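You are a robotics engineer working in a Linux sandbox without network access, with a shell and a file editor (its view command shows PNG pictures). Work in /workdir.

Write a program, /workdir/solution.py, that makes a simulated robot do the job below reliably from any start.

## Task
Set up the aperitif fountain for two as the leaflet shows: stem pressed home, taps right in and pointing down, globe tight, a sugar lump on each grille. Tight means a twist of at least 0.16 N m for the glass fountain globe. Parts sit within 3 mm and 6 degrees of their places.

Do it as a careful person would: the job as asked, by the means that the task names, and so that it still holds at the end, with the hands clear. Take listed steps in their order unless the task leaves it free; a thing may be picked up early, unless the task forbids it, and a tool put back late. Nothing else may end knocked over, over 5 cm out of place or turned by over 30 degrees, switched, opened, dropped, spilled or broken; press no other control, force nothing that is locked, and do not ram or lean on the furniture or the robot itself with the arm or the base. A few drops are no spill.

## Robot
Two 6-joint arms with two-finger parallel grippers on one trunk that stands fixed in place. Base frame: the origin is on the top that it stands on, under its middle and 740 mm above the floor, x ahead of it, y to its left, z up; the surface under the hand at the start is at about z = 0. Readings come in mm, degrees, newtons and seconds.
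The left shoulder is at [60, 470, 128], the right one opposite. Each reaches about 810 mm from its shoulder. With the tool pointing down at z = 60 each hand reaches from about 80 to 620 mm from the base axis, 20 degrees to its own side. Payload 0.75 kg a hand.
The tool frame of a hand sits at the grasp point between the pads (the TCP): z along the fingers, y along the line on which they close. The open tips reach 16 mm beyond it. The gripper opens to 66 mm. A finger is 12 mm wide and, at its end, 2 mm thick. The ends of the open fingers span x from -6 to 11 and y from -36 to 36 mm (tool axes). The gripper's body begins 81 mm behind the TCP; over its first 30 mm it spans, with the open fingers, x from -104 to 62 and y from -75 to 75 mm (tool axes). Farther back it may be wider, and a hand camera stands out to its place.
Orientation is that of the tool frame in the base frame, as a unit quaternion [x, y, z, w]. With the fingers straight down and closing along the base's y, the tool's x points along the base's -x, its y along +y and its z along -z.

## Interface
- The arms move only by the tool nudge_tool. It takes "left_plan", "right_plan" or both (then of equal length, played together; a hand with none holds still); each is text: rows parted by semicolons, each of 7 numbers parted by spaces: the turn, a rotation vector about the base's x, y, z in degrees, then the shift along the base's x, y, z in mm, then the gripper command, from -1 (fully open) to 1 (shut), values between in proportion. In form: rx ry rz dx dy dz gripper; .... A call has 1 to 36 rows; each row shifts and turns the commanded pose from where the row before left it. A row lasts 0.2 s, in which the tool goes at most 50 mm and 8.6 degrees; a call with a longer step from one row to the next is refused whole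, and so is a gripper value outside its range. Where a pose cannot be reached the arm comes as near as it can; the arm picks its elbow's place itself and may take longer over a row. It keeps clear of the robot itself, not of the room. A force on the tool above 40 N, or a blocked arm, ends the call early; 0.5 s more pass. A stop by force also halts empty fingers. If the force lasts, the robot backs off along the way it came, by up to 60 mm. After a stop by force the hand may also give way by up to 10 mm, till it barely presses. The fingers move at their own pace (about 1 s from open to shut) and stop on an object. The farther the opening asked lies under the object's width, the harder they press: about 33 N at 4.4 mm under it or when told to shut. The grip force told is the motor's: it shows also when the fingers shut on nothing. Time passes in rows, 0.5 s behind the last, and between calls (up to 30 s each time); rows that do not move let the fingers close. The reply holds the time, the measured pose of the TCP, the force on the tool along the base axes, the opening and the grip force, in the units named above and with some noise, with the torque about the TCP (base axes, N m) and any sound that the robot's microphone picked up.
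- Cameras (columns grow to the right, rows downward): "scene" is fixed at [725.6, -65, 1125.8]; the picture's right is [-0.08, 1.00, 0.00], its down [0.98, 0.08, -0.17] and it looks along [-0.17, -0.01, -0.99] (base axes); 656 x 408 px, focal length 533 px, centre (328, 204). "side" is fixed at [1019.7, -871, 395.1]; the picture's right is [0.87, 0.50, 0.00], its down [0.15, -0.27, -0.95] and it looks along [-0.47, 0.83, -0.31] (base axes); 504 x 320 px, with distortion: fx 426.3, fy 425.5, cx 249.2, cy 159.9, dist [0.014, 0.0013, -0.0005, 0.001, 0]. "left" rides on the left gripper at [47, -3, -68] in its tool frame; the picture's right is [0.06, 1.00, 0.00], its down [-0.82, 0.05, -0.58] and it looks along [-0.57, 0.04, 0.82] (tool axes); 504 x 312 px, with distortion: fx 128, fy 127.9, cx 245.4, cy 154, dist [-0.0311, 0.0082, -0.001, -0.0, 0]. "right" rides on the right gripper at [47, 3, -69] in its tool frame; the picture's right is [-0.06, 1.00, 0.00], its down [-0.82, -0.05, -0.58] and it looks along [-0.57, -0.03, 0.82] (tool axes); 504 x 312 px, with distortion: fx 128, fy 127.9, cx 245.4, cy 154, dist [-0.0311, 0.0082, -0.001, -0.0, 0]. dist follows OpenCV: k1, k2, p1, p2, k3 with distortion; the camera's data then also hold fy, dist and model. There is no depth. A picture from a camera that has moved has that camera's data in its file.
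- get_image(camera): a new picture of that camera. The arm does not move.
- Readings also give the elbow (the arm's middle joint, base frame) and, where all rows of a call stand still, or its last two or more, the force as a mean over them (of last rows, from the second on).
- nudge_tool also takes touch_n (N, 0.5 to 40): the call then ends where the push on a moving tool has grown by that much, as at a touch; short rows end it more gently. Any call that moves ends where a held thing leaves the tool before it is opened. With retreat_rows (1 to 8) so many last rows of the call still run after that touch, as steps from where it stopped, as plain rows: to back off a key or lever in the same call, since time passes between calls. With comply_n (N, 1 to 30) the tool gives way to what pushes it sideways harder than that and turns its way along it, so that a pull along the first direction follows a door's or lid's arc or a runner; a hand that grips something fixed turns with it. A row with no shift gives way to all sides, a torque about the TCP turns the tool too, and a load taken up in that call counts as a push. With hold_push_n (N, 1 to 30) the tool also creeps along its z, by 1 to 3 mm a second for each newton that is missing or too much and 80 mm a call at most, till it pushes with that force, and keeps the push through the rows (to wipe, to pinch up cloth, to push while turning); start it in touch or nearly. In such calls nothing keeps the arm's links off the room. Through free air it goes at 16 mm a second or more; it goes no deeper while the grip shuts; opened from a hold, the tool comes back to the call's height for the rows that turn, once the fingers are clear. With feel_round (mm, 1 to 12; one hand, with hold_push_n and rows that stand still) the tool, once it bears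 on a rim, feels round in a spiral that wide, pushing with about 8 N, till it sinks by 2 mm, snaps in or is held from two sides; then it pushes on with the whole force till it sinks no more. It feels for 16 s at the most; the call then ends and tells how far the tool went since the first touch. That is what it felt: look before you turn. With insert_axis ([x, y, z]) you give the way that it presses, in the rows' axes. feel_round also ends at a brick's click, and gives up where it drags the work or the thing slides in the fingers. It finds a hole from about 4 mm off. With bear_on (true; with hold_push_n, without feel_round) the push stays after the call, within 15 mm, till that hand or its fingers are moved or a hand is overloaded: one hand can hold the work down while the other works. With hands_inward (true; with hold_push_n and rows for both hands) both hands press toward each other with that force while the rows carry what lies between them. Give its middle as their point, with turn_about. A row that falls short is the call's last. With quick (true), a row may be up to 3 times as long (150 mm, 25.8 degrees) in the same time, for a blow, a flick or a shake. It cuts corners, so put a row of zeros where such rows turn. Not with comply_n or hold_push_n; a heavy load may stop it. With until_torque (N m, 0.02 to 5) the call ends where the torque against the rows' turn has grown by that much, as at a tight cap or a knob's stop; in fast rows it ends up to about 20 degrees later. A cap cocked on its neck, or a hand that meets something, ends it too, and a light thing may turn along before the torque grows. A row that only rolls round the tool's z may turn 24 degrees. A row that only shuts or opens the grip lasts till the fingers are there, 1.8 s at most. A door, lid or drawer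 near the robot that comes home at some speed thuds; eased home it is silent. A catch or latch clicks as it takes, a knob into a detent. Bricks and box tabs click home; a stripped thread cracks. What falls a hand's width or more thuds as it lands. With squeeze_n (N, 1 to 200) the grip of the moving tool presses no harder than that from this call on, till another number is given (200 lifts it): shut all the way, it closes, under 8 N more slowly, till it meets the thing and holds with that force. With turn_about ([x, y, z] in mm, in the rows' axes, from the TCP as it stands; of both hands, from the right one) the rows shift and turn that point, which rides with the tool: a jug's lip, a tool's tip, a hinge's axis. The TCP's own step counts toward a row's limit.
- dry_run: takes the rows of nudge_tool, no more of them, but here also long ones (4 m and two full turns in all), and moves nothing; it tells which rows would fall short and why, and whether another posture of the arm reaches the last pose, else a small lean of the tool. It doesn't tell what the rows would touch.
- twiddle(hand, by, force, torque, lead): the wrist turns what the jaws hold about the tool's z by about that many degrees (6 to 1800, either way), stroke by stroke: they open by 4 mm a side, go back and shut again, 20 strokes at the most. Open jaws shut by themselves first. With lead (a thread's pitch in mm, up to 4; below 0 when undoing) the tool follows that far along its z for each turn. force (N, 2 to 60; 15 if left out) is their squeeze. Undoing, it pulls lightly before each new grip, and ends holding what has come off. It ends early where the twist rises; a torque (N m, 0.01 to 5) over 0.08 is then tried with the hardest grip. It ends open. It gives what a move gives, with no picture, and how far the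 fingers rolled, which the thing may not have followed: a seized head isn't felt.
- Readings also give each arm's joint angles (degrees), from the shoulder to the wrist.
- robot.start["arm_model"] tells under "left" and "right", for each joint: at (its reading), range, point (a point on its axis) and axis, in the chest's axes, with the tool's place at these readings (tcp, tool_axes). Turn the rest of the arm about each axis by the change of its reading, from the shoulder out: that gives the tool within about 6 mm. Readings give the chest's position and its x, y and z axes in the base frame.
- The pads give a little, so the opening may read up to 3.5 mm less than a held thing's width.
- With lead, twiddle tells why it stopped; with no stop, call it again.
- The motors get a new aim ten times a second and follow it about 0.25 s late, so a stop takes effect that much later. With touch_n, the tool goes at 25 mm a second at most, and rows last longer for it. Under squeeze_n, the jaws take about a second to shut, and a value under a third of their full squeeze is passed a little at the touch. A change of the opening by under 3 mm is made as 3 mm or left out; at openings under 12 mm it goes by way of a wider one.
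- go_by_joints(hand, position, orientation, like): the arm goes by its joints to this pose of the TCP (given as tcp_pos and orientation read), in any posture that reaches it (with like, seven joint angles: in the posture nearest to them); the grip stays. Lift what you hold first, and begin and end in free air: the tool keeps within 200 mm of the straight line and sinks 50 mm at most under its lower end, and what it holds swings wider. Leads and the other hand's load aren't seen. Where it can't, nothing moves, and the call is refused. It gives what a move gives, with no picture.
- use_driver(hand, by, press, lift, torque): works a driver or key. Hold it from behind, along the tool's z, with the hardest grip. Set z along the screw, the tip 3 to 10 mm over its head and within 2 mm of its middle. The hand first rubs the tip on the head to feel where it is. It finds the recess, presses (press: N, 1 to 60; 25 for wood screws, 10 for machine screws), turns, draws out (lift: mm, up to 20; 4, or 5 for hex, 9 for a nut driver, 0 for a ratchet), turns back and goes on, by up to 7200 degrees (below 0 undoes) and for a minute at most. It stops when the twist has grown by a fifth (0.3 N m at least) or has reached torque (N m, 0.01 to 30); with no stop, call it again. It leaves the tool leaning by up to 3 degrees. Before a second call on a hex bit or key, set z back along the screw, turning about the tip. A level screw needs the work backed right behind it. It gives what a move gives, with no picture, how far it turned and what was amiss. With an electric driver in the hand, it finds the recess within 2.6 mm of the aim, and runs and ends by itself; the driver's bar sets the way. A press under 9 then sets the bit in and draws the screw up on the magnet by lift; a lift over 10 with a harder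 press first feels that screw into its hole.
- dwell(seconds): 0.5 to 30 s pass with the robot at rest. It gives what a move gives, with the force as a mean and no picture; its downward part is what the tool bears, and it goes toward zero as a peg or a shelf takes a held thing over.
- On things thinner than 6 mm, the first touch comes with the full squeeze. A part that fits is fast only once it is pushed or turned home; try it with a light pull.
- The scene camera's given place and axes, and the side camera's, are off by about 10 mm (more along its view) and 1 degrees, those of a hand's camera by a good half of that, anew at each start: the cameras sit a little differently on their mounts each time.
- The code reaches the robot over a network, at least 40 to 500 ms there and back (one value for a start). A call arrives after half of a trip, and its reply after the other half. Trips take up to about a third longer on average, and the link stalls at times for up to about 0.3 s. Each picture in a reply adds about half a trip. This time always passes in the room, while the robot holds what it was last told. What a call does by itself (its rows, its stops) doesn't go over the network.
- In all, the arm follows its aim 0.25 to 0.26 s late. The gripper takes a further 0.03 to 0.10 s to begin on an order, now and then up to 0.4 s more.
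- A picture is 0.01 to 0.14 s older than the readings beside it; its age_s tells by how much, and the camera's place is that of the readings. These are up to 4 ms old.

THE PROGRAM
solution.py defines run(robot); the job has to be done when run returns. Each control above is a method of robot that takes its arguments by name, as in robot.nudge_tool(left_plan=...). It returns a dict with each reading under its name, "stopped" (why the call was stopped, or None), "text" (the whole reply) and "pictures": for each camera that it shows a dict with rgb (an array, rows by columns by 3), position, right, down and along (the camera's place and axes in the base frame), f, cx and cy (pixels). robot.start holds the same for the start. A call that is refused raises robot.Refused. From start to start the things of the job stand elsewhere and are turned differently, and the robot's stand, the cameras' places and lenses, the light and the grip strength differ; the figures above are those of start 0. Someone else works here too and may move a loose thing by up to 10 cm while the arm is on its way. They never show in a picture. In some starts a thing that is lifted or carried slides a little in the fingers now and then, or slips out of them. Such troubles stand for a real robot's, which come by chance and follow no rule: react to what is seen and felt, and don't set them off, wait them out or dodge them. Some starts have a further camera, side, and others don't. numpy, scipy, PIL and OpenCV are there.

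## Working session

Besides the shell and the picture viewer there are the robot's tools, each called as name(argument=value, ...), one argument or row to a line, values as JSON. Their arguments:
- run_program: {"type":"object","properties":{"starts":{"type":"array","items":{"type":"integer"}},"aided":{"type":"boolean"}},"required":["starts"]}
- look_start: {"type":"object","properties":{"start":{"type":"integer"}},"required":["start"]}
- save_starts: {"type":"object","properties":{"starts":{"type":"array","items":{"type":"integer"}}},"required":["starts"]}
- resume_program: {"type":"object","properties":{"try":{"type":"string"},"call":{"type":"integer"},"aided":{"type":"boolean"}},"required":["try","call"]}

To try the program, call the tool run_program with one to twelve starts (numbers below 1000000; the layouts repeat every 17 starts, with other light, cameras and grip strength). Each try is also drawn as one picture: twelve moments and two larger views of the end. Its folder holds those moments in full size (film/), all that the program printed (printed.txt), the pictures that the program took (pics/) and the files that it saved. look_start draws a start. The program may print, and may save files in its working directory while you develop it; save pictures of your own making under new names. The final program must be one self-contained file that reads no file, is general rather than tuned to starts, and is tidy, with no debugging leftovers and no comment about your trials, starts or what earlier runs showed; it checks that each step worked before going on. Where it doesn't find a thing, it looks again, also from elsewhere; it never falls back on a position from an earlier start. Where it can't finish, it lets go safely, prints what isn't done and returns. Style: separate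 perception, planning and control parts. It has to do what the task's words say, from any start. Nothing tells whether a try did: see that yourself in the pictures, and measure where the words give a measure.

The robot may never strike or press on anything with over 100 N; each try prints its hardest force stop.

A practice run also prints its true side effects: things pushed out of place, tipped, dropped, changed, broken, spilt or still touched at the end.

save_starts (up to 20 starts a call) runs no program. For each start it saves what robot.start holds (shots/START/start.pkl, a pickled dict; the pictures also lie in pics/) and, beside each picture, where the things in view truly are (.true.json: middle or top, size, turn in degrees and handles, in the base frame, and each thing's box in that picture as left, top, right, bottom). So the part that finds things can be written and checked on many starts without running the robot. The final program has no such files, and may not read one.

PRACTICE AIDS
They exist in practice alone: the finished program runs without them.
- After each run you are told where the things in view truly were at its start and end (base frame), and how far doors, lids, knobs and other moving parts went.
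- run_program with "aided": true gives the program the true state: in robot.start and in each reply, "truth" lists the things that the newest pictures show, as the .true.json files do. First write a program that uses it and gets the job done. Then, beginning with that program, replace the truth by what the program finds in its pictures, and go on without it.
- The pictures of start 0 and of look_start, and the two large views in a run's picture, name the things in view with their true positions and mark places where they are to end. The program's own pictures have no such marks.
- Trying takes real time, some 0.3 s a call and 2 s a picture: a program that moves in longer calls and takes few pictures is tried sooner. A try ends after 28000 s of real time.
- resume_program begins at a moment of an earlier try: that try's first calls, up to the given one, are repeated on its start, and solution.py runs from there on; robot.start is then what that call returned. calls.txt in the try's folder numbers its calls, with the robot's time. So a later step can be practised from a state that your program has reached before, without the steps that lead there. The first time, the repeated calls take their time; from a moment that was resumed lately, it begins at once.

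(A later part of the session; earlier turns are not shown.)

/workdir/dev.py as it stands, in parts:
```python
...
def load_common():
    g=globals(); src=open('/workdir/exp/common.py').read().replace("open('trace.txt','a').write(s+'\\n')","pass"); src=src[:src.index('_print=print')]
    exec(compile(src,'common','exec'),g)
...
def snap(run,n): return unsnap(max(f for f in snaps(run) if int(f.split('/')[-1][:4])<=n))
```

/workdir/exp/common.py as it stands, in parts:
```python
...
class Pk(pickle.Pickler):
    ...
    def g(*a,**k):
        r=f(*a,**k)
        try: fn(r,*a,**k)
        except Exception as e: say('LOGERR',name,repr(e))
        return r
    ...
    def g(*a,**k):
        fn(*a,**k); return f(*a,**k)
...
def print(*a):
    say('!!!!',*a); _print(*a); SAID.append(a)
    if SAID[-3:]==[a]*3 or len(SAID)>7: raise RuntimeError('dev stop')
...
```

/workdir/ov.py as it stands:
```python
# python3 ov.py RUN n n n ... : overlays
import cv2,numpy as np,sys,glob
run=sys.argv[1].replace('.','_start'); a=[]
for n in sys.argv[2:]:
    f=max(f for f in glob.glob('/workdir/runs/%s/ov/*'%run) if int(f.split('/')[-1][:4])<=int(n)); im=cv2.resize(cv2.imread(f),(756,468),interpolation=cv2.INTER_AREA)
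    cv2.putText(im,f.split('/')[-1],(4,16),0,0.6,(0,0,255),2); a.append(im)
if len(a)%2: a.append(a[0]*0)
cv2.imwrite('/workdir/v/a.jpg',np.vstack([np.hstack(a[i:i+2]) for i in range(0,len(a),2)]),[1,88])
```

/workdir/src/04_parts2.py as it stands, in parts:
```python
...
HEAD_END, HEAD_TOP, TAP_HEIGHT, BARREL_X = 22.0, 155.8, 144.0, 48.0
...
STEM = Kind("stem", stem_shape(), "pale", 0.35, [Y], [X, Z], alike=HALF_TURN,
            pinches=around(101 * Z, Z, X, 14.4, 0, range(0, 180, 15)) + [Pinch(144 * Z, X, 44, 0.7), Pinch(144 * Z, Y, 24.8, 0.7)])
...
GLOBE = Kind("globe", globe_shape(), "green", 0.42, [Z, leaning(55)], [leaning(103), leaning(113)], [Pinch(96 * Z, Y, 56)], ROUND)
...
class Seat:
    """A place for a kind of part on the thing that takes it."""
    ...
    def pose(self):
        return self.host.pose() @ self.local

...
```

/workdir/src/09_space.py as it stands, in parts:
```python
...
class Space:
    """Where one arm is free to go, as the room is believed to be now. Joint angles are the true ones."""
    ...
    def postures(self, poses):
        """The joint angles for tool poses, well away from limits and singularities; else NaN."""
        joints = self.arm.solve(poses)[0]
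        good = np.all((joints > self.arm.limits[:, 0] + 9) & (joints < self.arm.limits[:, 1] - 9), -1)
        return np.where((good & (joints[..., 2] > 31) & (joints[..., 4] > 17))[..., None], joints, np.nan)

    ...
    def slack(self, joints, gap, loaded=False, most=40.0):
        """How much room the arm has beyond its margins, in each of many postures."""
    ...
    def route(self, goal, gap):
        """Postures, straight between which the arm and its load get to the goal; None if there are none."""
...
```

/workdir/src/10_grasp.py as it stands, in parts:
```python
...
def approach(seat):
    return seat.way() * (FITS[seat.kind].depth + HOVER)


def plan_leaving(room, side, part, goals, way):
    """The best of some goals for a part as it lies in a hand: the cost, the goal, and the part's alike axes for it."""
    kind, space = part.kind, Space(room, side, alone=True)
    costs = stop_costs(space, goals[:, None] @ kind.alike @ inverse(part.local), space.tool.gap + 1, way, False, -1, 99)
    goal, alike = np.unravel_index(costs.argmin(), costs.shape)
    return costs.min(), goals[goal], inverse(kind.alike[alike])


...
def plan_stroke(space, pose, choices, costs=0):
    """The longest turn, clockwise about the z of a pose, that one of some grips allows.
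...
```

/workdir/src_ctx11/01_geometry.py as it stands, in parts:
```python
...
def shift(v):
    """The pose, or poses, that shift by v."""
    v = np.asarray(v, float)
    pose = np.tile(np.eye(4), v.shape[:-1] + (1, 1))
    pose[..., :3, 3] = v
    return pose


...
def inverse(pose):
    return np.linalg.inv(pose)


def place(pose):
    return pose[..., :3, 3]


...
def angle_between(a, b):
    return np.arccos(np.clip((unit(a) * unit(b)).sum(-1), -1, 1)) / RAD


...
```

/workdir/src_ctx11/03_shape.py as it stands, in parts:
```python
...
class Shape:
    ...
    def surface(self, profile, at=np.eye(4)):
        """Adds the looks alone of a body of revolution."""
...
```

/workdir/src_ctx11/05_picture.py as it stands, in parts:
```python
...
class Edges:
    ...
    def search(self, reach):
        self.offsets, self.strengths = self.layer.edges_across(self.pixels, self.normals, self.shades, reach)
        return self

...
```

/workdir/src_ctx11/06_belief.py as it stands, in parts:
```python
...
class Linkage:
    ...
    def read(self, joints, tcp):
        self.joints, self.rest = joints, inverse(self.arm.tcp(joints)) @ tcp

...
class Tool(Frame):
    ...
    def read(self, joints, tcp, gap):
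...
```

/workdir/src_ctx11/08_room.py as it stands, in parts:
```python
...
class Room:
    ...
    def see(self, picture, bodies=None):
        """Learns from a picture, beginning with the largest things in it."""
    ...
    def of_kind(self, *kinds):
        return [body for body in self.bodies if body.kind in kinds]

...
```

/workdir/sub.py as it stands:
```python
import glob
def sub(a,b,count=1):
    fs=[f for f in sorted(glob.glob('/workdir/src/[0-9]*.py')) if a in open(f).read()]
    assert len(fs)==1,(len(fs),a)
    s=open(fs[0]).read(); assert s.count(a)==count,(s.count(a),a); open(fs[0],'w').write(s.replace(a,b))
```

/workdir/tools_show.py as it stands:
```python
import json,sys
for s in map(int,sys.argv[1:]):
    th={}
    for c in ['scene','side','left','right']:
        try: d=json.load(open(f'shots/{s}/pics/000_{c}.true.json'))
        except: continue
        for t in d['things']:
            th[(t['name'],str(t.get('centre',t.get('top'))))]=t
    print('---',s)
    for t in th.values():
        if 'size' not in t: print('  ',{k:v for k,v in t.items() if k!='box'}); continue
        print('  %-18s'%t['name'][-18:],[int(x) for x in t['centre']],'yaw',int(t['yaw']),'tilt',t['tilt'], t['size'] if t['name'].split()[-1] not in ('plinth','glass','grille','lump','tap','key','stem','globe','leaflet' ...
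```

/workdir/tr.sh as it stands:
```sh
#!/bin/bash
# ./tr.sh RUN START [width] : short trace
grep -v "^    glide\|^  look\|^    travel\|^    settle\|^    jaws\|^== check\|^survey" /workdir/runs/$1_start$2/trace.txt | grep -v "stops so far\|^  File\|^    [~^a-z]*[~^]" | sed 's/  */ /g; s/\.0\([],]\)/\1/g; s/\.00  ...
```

```bash
cd /workdir; export OMP_NUM_THREADS=1; python3 - <<'E'
from sub import sub
sub('''        if shape.glassy:    # its tint tells only before the table
            keep &= angle_between(points - eye, -Z) < 76
''','''        if shape.glassy:    # its tint tells only before the table, and from above the foot's edge is lost in what is under it
            keep &= angle_between(points - eye, -Z) < 76
            keep &= (local[:, 2] > 10) | (angle_between(eye - place(pose), pose[:3, 2]) > 25)
''')
sub('''    """Its tint changes at the edge of the foot, in the middle of the bowl's wall, and at both edges of the brim."""''',
'''    """Its tint changes at the edge of the foot, in the bowl's wall, round the bowl's bottom, and at both edges of the brim."""''')
sub('''    return shape.surface([(25.9, 81.9)''','''    return shape.surface([(9.3, 23.9), (8.3, 22), (9.3, 20.1)]).surface([(25.9, 81.9)''')
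E
grep -h "^drag" runs/030_start*/trace.txt runs/02[89]_start*/trace.txt | cut -c1-200; grep -n "" runs/030_start1/trace.txt | sed -n '/^[0-9]*:drag /,/^[0-9]*:choose/p' | grep -v "survey\|checkpoint\|settle\|travel" | sed 's/  */ /g; s/sur .*//' | cut -c1-170 | head -70
```

```text
drag right 0.15 [-20.   0. -45.]
dragged [-2.69  2.28 -1.96] [478.0, -35.0, 19.0] -41.00 0 est [477.63 -40.25  18.99] -40.48 0.06
drag right 0.12 [-20.  20. -45.]
drag right 0.12 [-20.  20. -30.]
drag left 0.12 [-20. -20. -30.]
dragged [-0.36 -2.12 -3.31] [425.0, 20.0, 19.0] -39.00 0 est [430.32  10.38  18.98] -38.83 0.05
drag left 0.13 [-20.  20.  30.]
dragged [ 3.07 -1.74  1.91] [466.0, 18.0, 19.0] 47.00 0 est [461.67  19.98  18.86] 47.83 0.04
drag left 0.35 [-100.    0.   15.]
dragged [-3.14 -2.03  4.41] [448.0, 57.0, 19.0] 19.00 0 est [453.72  63.08  19.32] 17.49 0.18
drag right 0.12 [-20.  20. -45.]
dragged [ 1.12  0.54 -2.35] [458.0, 4.0, 19.0] -53.00 0 est [460.14   4.21  19.2 ] -53.54 0.09
drag right 2.40 [-40.   0. -75.]
dragged [ 1.07 -3.22 -0.3 ] [494.0, -13.0, 19.0] 116.00 0 est [498.72 -12.55  19.94] 116.73 0.14
drag left 0.22 [-40.  20.  45.]
dragged [ 4.36  2.68 -1.37] [486.0, -7.0, 19.0] -98.00 0 est [491.74   0.57  18.71] -97.86 0.07
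drag right 1.05 [-80. -20.  45.]
dragged [ 4.   -0.7  -2.96] [402.0, 71.0, 19.0] -145.00 0 est [396.4   75.58  18.99] -145.67 0.03
19:drag right 0.12 [-20. 20. -45.]
21: look 9 right board:0.68 plinth:0.70 stem:0.27 (1.4s)
22: glide 10 r miss [-2. -0.4 -1.8 -0. 0.3 0.5] push 0.00 F [-2. -1.1 0.1] T [0.01 0.03 0.03] gap 48.90 
23: look 11 right board:0.62 plinth:0.68 stem:0.30 tap:0.66 (1.1s)
25: glide 14 r miss [ 1.3 -0.1 -0.9 0. -0.1 -0.2] push 0.00 F [3.9 0.8 5. ] T [-0.18 0.19 0.09] gap 49.20 
27: jaws 16 (0, 200) gap 33.90 grip 26.20
28: glide 17 r miss [ 2. -3.6 -0.3 -0.2 -1.2 2. ] push 2.16 F [10.7 2. -0.2] T [-0.14 0.38 0.82] gap 36.00 
29: look 18 right board:0.62 plinth:0.43 stem:0.32 tap:0.37 (1.4s)
30: glide 19 r miss [ 2.2 -3.9 0.1 -0.3 -0.8 1.3] push 3.19 F [11.4 2.7 0.3] T [-0.05 0.52 0.63] gap 38.40 
31: look 20 right board:0.67 plinth:0.38 stem:0.31 tap:0.32 (1.5s)
32: glide 21 r miss [ 3.6 -4.2 0.2 -0.3 -0.6 0.3] push 4.10 F [11.8 1.2 -0.5] T [-0.14 0.29 0.37] gap 39.90 
33: look 22 right board:0.66 plinth:0.33 tap:0.32 (1.1s)
34: # 23 ['stopped in row 11 (right hand): the held thing left the tool; the commanded pose is now the measured one']
35:!!!! Trouble: what the right hand held slipped out of it.
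38: look 28 scene board:0.69 board:0.71 plinth:0.35 stem:0.27 globe:0.58 tap:0.60 tap:0.53 glass:0.51 glass:0.41 (1.8s)
39: look 29 scene board:0.69 board:0.72 plinth:0.35 stem:0.27 globe:0.59 tap:0.63 tap:0.54 glass:0.46 glass:0.38 (1.4s)
41: slow plan_plinth 6s
42:drag right 0.12 [-20. 20. -30.]
44: look 31 right board:0.66 plinth:0.71 stem:0.33 (1.3s)
45: glide 32 r miss [-0.6 -0.3 -0.9 0.1 0.1 -0. ] push 0.00 F [3. 1.5 0.3] T [-0.14 0.07 0.07] gap 48.90 
46: look 33 right board:0.59 plinth:0.69 stem:0.34 (1.4s)
48: glide 34 r miss [ 1.1 -1. 0.6 0.1 -0.2 -0.1] push 0.00 F [-0.7 -1.5 0.9] T [-0.05 0.09 0.03] gap 48.90 
50: jaws 36 (0, 200) gap 33.90 grip 25.60
51: glide 37 r miss [ 4.2 -4.4 0.5 -0.5 -0.7 1.6] push 3.34 F [12.4 -0.6 -1.3] T [-0.01 0.45 0.67] gap 35.70 
52: look 38 right board:0.61 plinth:0.42 stem:0.37 (1.6s)
53: glide 39 r miss [ 2. -2.7 0. -0.4 -0.4 1.5] push 4.65 F [10. -1. -1.6] T [0.03 0.35 0.61] gap 37.50 
54: look 40 right board:0.61 plinth:0.41 stem:0.29 tap:0.31 (1.3s)
55: glide 41 r miss [ 3.5 -3.7 -0. -0.4 -0.3 0.9] push 4.20 F [ 7.9 -1. -0.2] T [0.09 0.58 0.65] gap 39.30 
56: look 42 right board:0.65 plinth:0.32 tap:0.30 (1.9s)
57: glide 43 r miss [-5.1 3.5 0.8 0.3 0.4 1.1] push 9.82 F [ 0.8 -8.9 -0.5] T [0.05 0.42 0.4 ] gap 38.10 
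58: look 44 right board:0.69 plinth:0.39 tap:0.34 (1.4s)
59: glide 45 r miss [-2.5 2.6 -0. -0. -0.1 0.9] push 5.91 F [-11.7 -4.2 0.2] T [0.3 0.37 0.33] gap 37.80 
60: look 46 right board:0.72 plinth:0.41 tap:0.29 (1.1s)
61: glide 47 r miss [-0.9 2.8 0.2 0.1 -0.1 1. ] push 5.31 F [-9.4 -2.7 -1. ] T [ 0.16 -0.07 0.15] gap 34.20 
62: look 48 right board:0.73 plinth:0.44 (1.0s)
63: # 49 ['stopped in row 5 (right hand): the held thing left the tool; the commanded pose is now the measured one']
64:!!!! Trouble: what the right hand held slipped out of it.
66: # 50 ['stopped in row 1 (right hand): the held thing left the tool; the commanded pose is now the measured one']
67:!!!! Trouble: what the left hand held slipped out of it.
70: look 55 scene board:0.68 board:0.72 plinth:0.67 stem:0.21 globe:0.59 tap:0.64 tap:0.53 glass:0.43 glass:0.40 (1.4s)
72: slow plan_plinth 5s
75: look 58 left board:0.59 plinth:0.39 grille:0.48 tap:0.20 (1.1s)
77: look 60 left board:0.36 tap:0.21 key:0.18 (1.1s)
78: slow fit_lying 17s
79: fit 60 stem False None [402.0, 153.0, 20.0] -179.00 89 est [399.65 194.79 26.51] 177.26 97.49
81: look 62 left board:0.57 plinth:0.40 grille:0.46 tap:0.21 (1.3s)
83: look 64 left board:0.36 tap:0.25 key:0.25 (0.9s)
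84: slow fit_lying 16s
85: fit 64 stem False None [402.0, 153.0, 20.0] -179.00 89 est [389.42 190.4 24.16] -15.14 89.64
87: look 66 scene board:0.68 board:0.72 plinth:0.67 globe:0.59 tap:0.64 tap:0.52 glass:0.42 glass:0.38 (1.8s)
89: look 68 left board:0.59 plinth:0.35 grille:0.54 tap:0.60 (1.3s)
91: look 70 left board:0.48 plinth:0.22 tap:0.41 (1.3s)
92: slow fit_lying 16s
93: fit 70 stem True 0.56 [402.0, 153.0, 20.0] -179.00 89 est [390.03 165.45 20.61] -179.66 89.14
94: fit 70 tap True 0.43 [524.0, 248.0, 18.0] 93.00 15 est [511.87 257.63 19.08] 90.78 14.71
95:choose stem left cost 0.50 width 14.40 tilt 82.85 xup 0.99
```

```bash
cd /workdir; for r in 030_start0 030_start3 030_start4 030_start9 028_start12 029_start16; do [ -d runs/$r ] || continue; echo $r; sed -n '/^drag /,/^dragged/p' runs/$r/trace.txt | grep "^drag \|jaws\|glide.*push [1-9]" | sed 's/  */ /g; s/sur .*//; s/miss \[[^]]*\]//' | cut -c1-110 | head -8; done; ls runs | tail -14; python3 tools_show.py 1 | grep -i "plinth\|board\|stem"; python3 ov.py 030.1 7 22 29 55
```

```text
030_start0
drag right 0.15 [-20. 0. -45.]
 jaws 17 (0, 200) gap 33.80 grip 32.40
 glide 18 r  push 1.82 F [8. 1.4 0.6] T [-0.06 0.24 0.92] gap 35.00 
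 glide 20 r  push 1.88 F [8. 0. 0.3] T [0.04 0.26 0.91] gap 35.70 
 glide 22 r  push 1.96 F [ 6.9 -0.8 0.5] T [0.25 0.22 0.77] gap 36.50 
 glide 24 r  push 2.10 F [ 1.8 -4.9 0.2] T [0.39 0.23 0.76] gap 37.20 
 glide 26 r  push 2.34 F [ -4. -11.4 3.1] T [0.49 0.36 0.95] gap 37.20 
 glide 28 r  push 2.49 F [ -5.9 -13. 3.5] T [0.57 0.45 0.97] gap 37.20 
030_start3
drag left 0.12 [-20. -20. -30.]
 jaws 13 (0, 200) gap 27.90 grip 24.90
 glide 14 l  push 3.38 F [ 9. -2.6 -0.2] T [ 0.39 -0.06 0.7 ] gap 29.40 
 glide 16 l  push 4.87 F [ 9.2 -5. -0.3] T [ 0.23 -0.03 0.64] gap 30.90 
 glide 18 l  push 3.84 F [ 6.4 -4.3 0.5] T [0.3 0.04 0.72] gap 32.60 
 glide 20 l  push 2.69 F [-3.4 7.1 1.7] T [ 0.11 -0.18 0.93] gap 34.60 
 glide 22 l  push 1.15 F [-6.1 5.8 0.8] T [ 0.18 -0.48 1. ] gap 35.40 
 glide 24 l  push 2.53 F [-6.2 8.2 0.4] T [ 0.24 -0.5 0.99] gap 35.90 
030_start4
drag left 0.13 [-20. 20. 30.]
 jaws 15 (0, 200) gap 33.90 grip 32.80
 glide 16 l  push 3.50 F [ 6. -4.5 1.2] T [-0.2 0.22 -0.78] gap 34.20 
 glide 18 l  push 2.89 F [ 2.6 -0.5 0.5] T [-0.36 0.39 -0.81] gap 34.80 
 glide 20 l  push 2.03 F [ 0.8 0. -1.7] T [-0.46 0.26 -0.61] gap 34.80 
 jaws 23 (np.float64(48.8),) gap 49.00 grip 0.10
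030_start9
drag right 0.12 [-20. 20. -45.]
 jaws 14 (0, 200) gap 33.90 grip 33.30
 glide 15 r  push 2.27 F [ 6.2 -1.1 2.1] T [0.11 0.53 1.03] gap 34.50 
 glide 17 r  push 2.24 F [ 5.3 -2.4 2.1] T [0.01 0.33 0.81] gap 35.10 
 glide 19 r  push 3.54 F [ -2.3 -11.4 3. ] T [0.48 0.24 0.87] gap 35.10 
 glide 21 r  push 3.04 F [ -2.2 -11.4 1.3] T [0.46 0.17 0.88] gap 35.40 
 glide 23 r  push 2.25 F [ -4.3 -12.1 2.1] T [0.51 0.15 0.89] gap 35.70 
 jaws 26 (np.float64(48.8),) gap 48.60 grip 0.10
027_start3
027_start4
027_start6
028_start16
028_start2
028_start5
028_start7
029_start5
030_start0
030_start1
030_start3
030_start4
030_start6
030_start9
  le fountain plinth [471, -81, 19] yaw -163 tilt 0 
  fountain stem      [402, 153, 20] yaw -179 tilt 89 
  with fountain stem [524, 253, 15] yaw 82 tilt 0 
```

View /workdir/v/a.jpg

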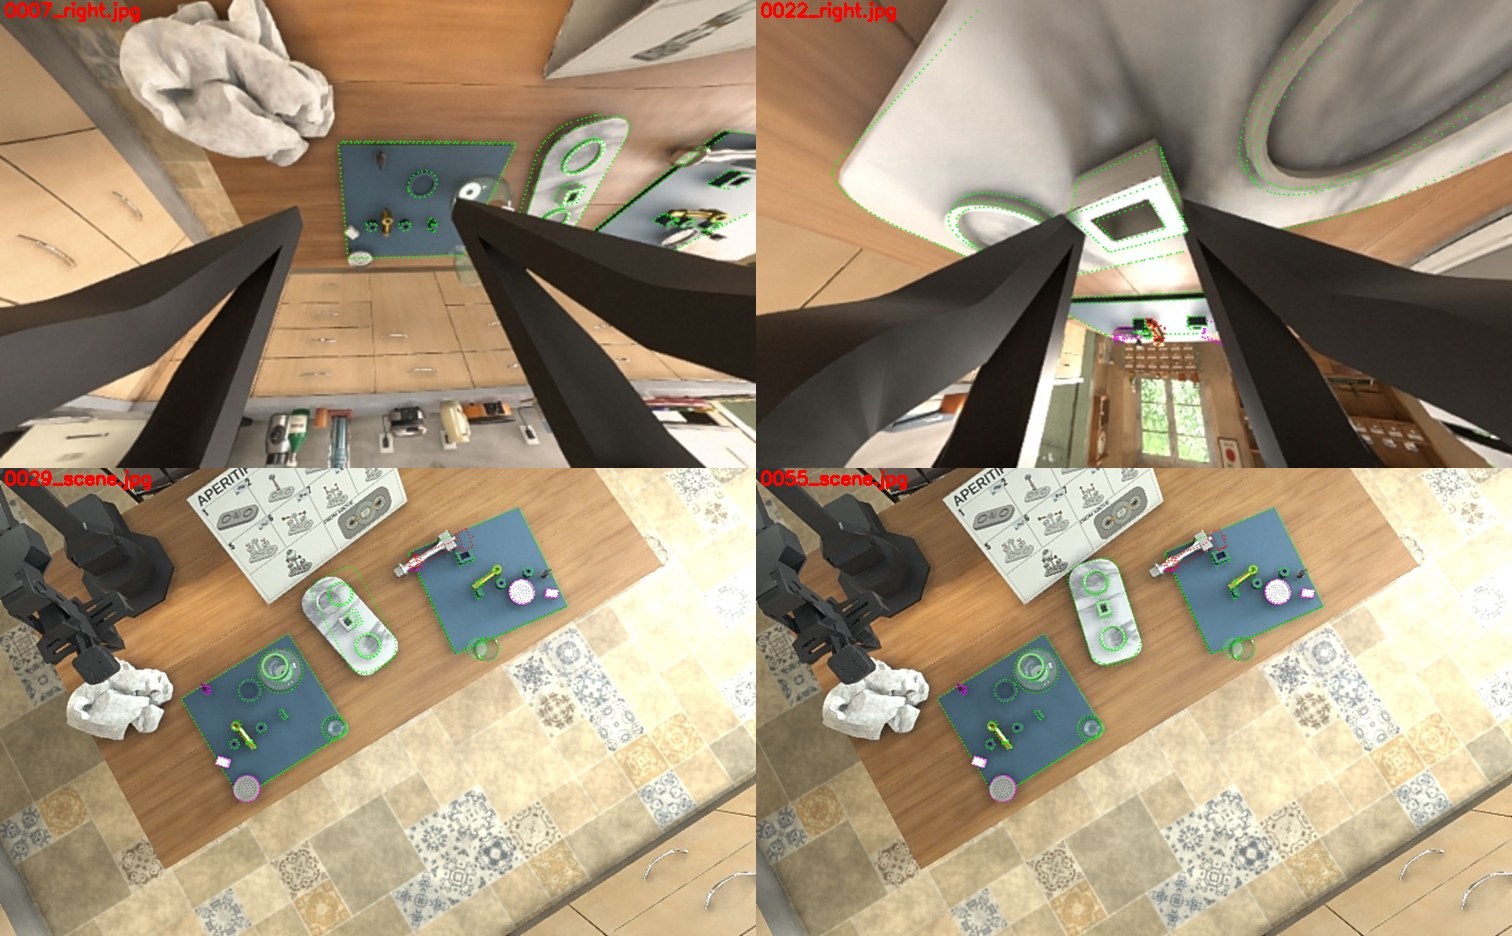

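```bash
cd /workdir; for f in runs/0[2-3]*/trace.txt; do n=$(grep -c "^lifted" $f); m=$(grep -c "left the tool\|slipped out of the fingers" $f); [ $m -gt 0 ] && { echo "$f lifts $n slips $m"; grep -B6 "left the tool\|slipped out of the fingers" $f | grep -v "^    glide\|^  look\|settle" | sed 's/  */ /g' | cut -c1-130 | tail -5; }; done; cat runs/0[2-3]*/trace.txt | grep -c "^lifted"; grep -h "^lifted" runs/030*/trace.txt | sed 's/  */ /g' | cut -c1-70 | awk '{print}' | python3 -c "
import sys,re
for l in sys.stdin:
    v=[float(x) for x in re.search(r'\[(.*?)\]',l).group(1).split()]
    if max(abs(x) for x in v[:3])>3 or max(abs(x) for x in v[3:])>6: print(l.strip())
"
```

```text
runs/024_start5/trace.txt lifts 4 slips 1
 jaws 260 (0, 18) gap 51.30 grip 16.10
lifted 262 glass [ 0.5 0.3 -0.4 0.1 -0.2 -0. ] 0.06 [301.0, 24.0, 40.0] 87.00 62 est [352.28 18.41 89.75] 77.28 1.68
 # 263 ['stopped in row 1 (right hand): the held thing left the tool; the commanded pose is now the measured one']
runs/030_start1/trace.txt lifts 15 slips 3
--
 # 49 ['stopped in row 5 (right hand): the held thing left the tool; the commanded pose is now the measured one']
!!!! Trouble: what the right hand held slipped out of it.
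== checkpoint 49 recover
 # 50 ['stopped in row 1 (right hand): the held thing left the tool; the commanded pose is now the measured one']
151
lifted 775 key [-0.5 -0.1 1. 0.8 -6.4 -1.9] 0.56 [432.0, 320.0, 66.0]
lifted 824 globe [ 3.1 3.2 5.4 -35.5 36.5 0.2] 0.83 [301.0, -225.0, 66
lifted 412 grille [ 1.2 -2. -0.5 -15.9 -9.2 -0. ] 0.23 [486.0, -84.0,
lifted 730 key [ 0.2 1.1 1.1 -6.6 0.7 -0.5] 0.46 [407.0, -442.0, 67.0]
```

```bash
cd /workdir; for s in 0 9 1; do echo == $s; ./tr.sh 030 $s 190 | grep -B7 -A5 "not where it was\|finds no way" | grep -v "slow" | head -34; done
```

```text
== 0
 measured 630 [428, 8, 159] 139 1 est [426.04 3.42 159.28] 138.37 0.97
 pressed 639 left 0.05 push 1.50 
 pressed 652 left -1.13 push 6 
home 652 [-6.13 4.48 -2.29 0.25 -0.26 -0.27] False
inside 652 [-6.13 4.48 -2.29 0.25 -0.26 -0.27]
CONFIRM 657 tap True [-0.9 0.8 0.1 0.4 1.3 0.9] [446, -12, 159] 141 2 plinth [479, -39, 19] -40.00
choose tap right cost 0.99 width 11.30 tilt 31.66 xup -0.15
!!!! Trouble: the tap is not where it was.
 fit 668 tap True 0.58 [547, -332, 28] -100 1 est [ 540.99 -337.44 27.98] -99.72 2.40
choose tap right cost 0.33 width 11.30 tilt 31.67 xup 0.15
lifted 677 tap [ 1.1 0.5 -0.9 -0.3 0. 0.3] 0.73 [546, -332, 70] -100 1 est [ 541. -338.28 71.03] -100.70 1.72
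 measured 683 [534, -85, 159] -39 0 est [531.34 -90.44 160.17] -40.19 0.39
 measured 687 [529, -79, 159] -40 0 est [526.64 -85.17 160.4 ] -40.58 0.40
--
home 799 [ 0.52 -0.67 -3.4 0.2 0.26 0.2 ] False
inside 799 [ 0.52 -0.67 -3.4 0.2 0.26 0.2 ]
CONFIRM 804 key True [-0.1 0.1 0.1 0.9 0.5 2.1] [424, 6, 176] -37 2 plinth [479, -39, 19] -40.00
REVIEW 811 stem[ 0. 0.3 0. -0.1 0.1 0. ] glass[ 0.9 -1.4 0.1 -0.9 -1.5 -0.7] glass[-0.8 -1.9 0.3 -0.3 0.6 0.1] grille[-0.7 -0.3 0.4 -1. -0.3 -2.9] grille[-1.2 -0.4 0.5 1.1 1.7 -9.8] lump[-0.
 fit 815 globe True 0.72 [331, -225, 43] -145 55 est [ 325.24 -226.77 45.36] 2.31 54.86
choose globe right cost 0 width 56 tilt 89.91 xup 1.00
lifted 824 globe [ 3.1 3.2 5.4 -35.5 36.5 0.2] 0.83 [301, -225, 66] -160 4 est [ 295.21 -225.32 66.45] 136.80 3.45
!!!! Trouble: the right hand finds no way.
 pressed 831 left 14.85 push 1.50 
put down 834 [303, -280, 55] 0 36 est [ 288.57 -278.01 54.3 ] 160.16 54.80
 fit 841 globe False None [303, -280, 43] 12 55 est [ 288.78 -278.17 54.28] 160.22 54.80
== 9
home 155 [ 0.72 -0.61 0.74 -0.17 0.12 0.07] False
inside 155 [ 0.72 -0.61 0.74 -0.17 0.12 0.07]
CONFIRM 160 glass True [ 0.1 0.5 -0.1 0.8 0.6 -0.2] [417, 60, 61] 166 0 plinth [458, 4, 19] -53.00
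 fit 165 grille True 0.78 [610, 338, 16] -100 0 est [610.97 338.23 16.53] 0.27 0.65
 fit 165 lump True 0.86 [630, 415, 14] -138 0 est [630.31 415.05 14.3 ] 42.77 0.17
 fit 170 grille True 0.19 [575, -316, 16] 179 0 est [ 614.06 -260.07 24.11] 68.01 12.79
choose grille right cost 0.05 width 58.40 tilt 29.85 xup -0.50
!!!! Trouble: the grille is not where it was.
 fit 180 grille False None [575, -316, 16] 179 0 est [ 613.9 -260.24 24.12] 68 12.80
 fit 184 grille False None [575, -316, 16] 179 0 est [ 555.8 -287.84 19.69] -166.43 24.94
 fit 190 grille True 0.72 [575, -316, 16] 179 0 est [ 577.68 -315.51 15.53] -3.09 0.95
choose grille left cost 0.61 width 58.40 tilt 30.12 xup -0.50
lifted 200 grille [ 0.6 -0.4 -0.2 -0.4 -0. 0. ] 0.66 [609, 339, 57] -99 0 est [610.88 338.44 56.92] -14.48 0.81
== 1
```

```bash
cd /workdir; export OMP_NUM_THREADS=1; awk '/pressed 639/{f=1} f{print} /CONFIRM 657/{exit}' runs/030_start0/trace.txt | sed 's/  */ /g; s/sur .*//' | cut -c1-150; python3 rl.py 030.0 tap 625 660 | cut -c1-200; cat > gb4.py <<'E'
exec(open('/workdir/dev.py').read()); load_common()
room,P,T=snap('030_start0',824); room.see(P); g=room.of_kind(GLOBE)[0]; st=room.of_kind(STEM)[0]
seat=Seat(GLOBE,st,shift(HEAD_TOP*Z),6)
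cost,goal,alike=plan_leaving(room,'right',g,seat.pose()[None],approach(seat)); print(cost)
sp=Space(room,'right'); print('now',sp.joints,sp.slack(sp.joints,57,True),'tool z',room.tools['right'].pose()[:3,2])
grip,sweep=plan_stroke(Space(room,'right',alone=True),seat.pose(),inverse(g.local)[None]); print('sweep',sweep)
al=inverse(grip@g.local) if sweep else alike
for a in (al,alike):
    pose=seat.pose()@shift(30*Z)@inverse(g.local@a); q=sp.postures(pose); print(q,sp.slack(q,57,True),None if np.isnan(q[0]) else sp.route(q,57))
E
python3 gb4.py; ./tr.sh 030 0 170 | sed -n '/put down 834/,$p' | head -30
```

```text
 pressed 639 left 0.05 push 1.50 
 glide 640 l miss [ 0.1 0.4 -0.6 -0.1 -0.1 -0. ] push 0.00 F [-3.7 7.6 -3.5] T [-0.09 -0.1 0.03] gap 19.40 
 glide 641 l miss [-0.2 0.2 -0.2 0. -0. 0.1] push 0.00 F [-4.6 6.6 -2.1] T [-0.09 -0.08 0.05] gap 19.40 
 glide 642 l miss [-0.1 0.4 -0.5 -0.1 -0.1 -0.1] push 0.00 F [-4.8 6.5 -2.5] T [-0.06 -0.12 0.04] gap 19.40 
 glide 643 l miss [-0.4 0.9 -0.5 -0.1 -0. -0.1] push 0.00 F [-5.1 6.9 -2.7] T [-0.09 -0.08 -0.03] gap 19.40 
 glide 644 l miss [-0.6 1. -0.4 -0.1 0. 0. ] push 0.00 F [-5.9 7.6 -3.1] T [-0.03 -0.02 0.01] gap 19.40 
 glide 645 l miss [-2. 1.9 -0.2 0.2 0.3 0. ] push 0.00 F [-11.2 13.3 -2. ] T [-0.04 -0.05 0.05] gap 19.40 
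 glide 646 l miss [-2.5 1.6 -0.5 0.4 0.5 0.1] push 1.50 F [-9.2 10.4 1.7] T [0.05 0.08 0.04] gap 19.40 
 glide 647 l miss [-1.4 0.3 -1.3 0.2 0. 0.1] push 3.00 F [-7.1 6. 5.9] T [0.15 0.22 0.01] gap 19.40 
 glide 648 l miss [-2.7 1.1 -0.9 0.4 0.2 0.1] push 3.00 F [-13.2 16.9 -2.3] T [-0.03 0.01 0.02] gap 19.40 
 glide 649 l miss [-2.6 0.5 -0.8 0.3 0.4 0.1] push 4.50 F [-14.1 16.4 -1.6] T [0.09 0.1 0.05] gap 19.40 
 glide 650 l miss [-2.8 -0.8 -0.2 0. 0.2 -0. ] push 4.50 F [-13.8 17.3 -0.5] T [ 0.03 0.03 -0.02] gap 19.40 
 glide 651 l miss [-3.9 -0.1 -0.3 0. 0.2 -0.1] push 4.50 F [-14.6 15.1 -1. ] T [0.04 0.04 0.04] gap 19.40 
 glide 652 l miss [-3.3 -1.6 -0.8 -0. 0.4 -0.3] push 6.00 F [-15.4 15.2 -1.2] T [0.02 0.04 0.02] gap 19.40 
 pressed 652 left -1.13 push 6.00 
home 652 [-6.13 4.48 -2.29 0.25 -0.26 -0.27] False
inside 652 [-6.13 4.48 -2.29 0.25 -0.26 -0.27]
 jaws 654 (28.4,) gap 28.10 grip 0.10
 glide 655 l miss [ 0.2 -0.1 -2.3 0.1 -0.1 0.1] push 0.00 F [-0.4 -0.4 -2. ] T [-0.1 -0.06 -0.01] gap 28.10 
 look 656 left board:0.75 board:0.80 plinth:0.46 grille:0.50 grille:0.40 stem:0.53 globe:0.55 tap:0.61 glass:0.09 lump:0.32 (1.0s)
 look 657 right board:0.75 board:0.75 plinth:0.64 grille:0.66 grille:0.43 stem:0.55 globe:0.44 tap:0.70 lump:0.37 lump:0.60 (0.8s)
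CONFIRM 657 tap True [-0.9 0.8 0.1 0.4 1.3 0.9] [446.0, -12.0, 159.0] 141.00 2 plinth [479.0, -39.0, 19.0] -40.00
625 r held [-70.3   0.2 157.7] -> [-70.4   0.3 157.8] true [-70.2  -0.1 158. ] err [-0.2  0.4 -0.2] pli:0.74 gri:0.53 gri:0.49 ste:0.67 tap:0.63 lum:0.43 lum:0.50
629 l held [-65.7  -0.4 158.7] -> [-65.9  -0.5 159. ] true [-65.9  -0.4 159. ] err [ 0.  -0.1 -0. ] pli:0.70 gri:0.57 ste:0.60 tap:0.64 gla:0.22 lum:0.54
630 r held [-65.9  -0.5 159. ] -> [-66.   -0.4 159.1] true [-65.9  -0.4 159. ] err [-0.  -0.   0.1] pli:0.75 gri:0.53 gri:0.52 ste:0.67 tap:0.63 lum:0.51 lum:0.42
656 l  [-41.9  -0.5 160.2] -> [-40.8  -2.  159.5] true [-42.6  -0.5 159. ] err [ 1.9 -1.5  0.5] pli:0.46 gri:0.50 gri:0.40 ste:0.53 tap:0.61 gla:0.09 lum:0.32
657 r  [-40.8  -2.  159.5] -> [-40.9  -2.  159.5] true [-42.6  -0.5 159. ] err [ 1.7 -1.5  0.5] pli:0.64 gri:0.66 gri:0.43 ste:0.55 tap:0.70 lum:0.37 lum:0.60
660 r  [ 246.4 -183.7   18.8] -> [ 246.3 -183.9   18.8] true [ 240.4 -180.7   28. ] err [ 5.9 -3.2 -9.2] pli:0.55 gla:0.41
0.0
now [34.24 20.34 92.39 18.11 98.33 30.23] 37.696733127288454 tool z [-0.58 -0.02 -0.81]
sweep 60
[25.   46.04 43.27 89.89 86.6  90.81] 19.421226501464844 [array([27.43, 30.37, 52.78, 80.36, 90.18, 81.71]), array([27.43, 30.37, 52.78, 80.36, 90.18, 81.71]), array([25.  , 46.04, 43.27, 89.89, 86.6 , 90.81])]
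[ 60.93  24.95  80.07 -99.31  58.55 -72.47] 19.85578155517578 [array([ 51.21,  14.73,  76.33, -63.21,  77.41, -24.94]), array([ 51.21,  14.73,  76.33, -63.21,  77.41, -24.94]), array([ 60.93,  24.95,  80.07, -99.31,  58.55, -72.47])]
put down 834 [303, -280, 55] 0 36 est [ 288.57 -278.01 54.3 ] 160.16 54.80
 slow fit_lying 6s
 fit 841 globe False None [303, -280, 43] 12 55 est [ 288.78 -278.17 54.28] 160.22 54.80
 slow fit_lying 5s
 fit 845 globe False None [303, -280, 43] 12 55 est [ 306.01 -259.24 39.44] 135.44 104.91
 fit 851 globe True 0.63 [303, -280, 43] 12 55 est [ 293.78 -282.58 44.95] 158.77 54.96
choose globe right cost 0 width 56 tilt 89.92 xup 1.00
lifted 860 globe [-0.2 0.2 0.4 -4.6 4.6 -0. ] 0.74 [305, -283, 82] 8 48 est [ 294.89 -284.06 83.91] -77.57 48.16
 measured 866 [480, -37, 250] 54 1 est [477.1 -44.37 250.64] -40.93 0.65
 measured 870 [479, -39, 244] 54 0 est [476.66 -45.46 244.65] -40.40 0.22
 pressed 878 left -0.46 push 0 
 pressed 880 left 10.93 push 1.50 
home 880 [ 0.03 0.38 5.93 0.48 -0.11 0.18] False
inside 880 [ 0.03 0.38 5.93 0.48 -0.11 0.18]
stroke 886 [0.14 0.15 0.15 0.14 0.13] h 5.88 [479, -39, 244] 54 [479, -39, 19] -40.00
CONFIRM 891 globe False [ 0. -0. 6. 0.1 0. 0. ] [480, -38, 233] 9 0 plinth [479, -39, 19] -40.00
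!!!! Trouble: the left camera finds no place to look from.
!!!! Trouble: the left camera finds no place to look from.
!!!! Trouble: the left camera finds no place to look from.
Traceback (most recent call last):
<run_path>.Trouble: the left camera finds no place to look from
```

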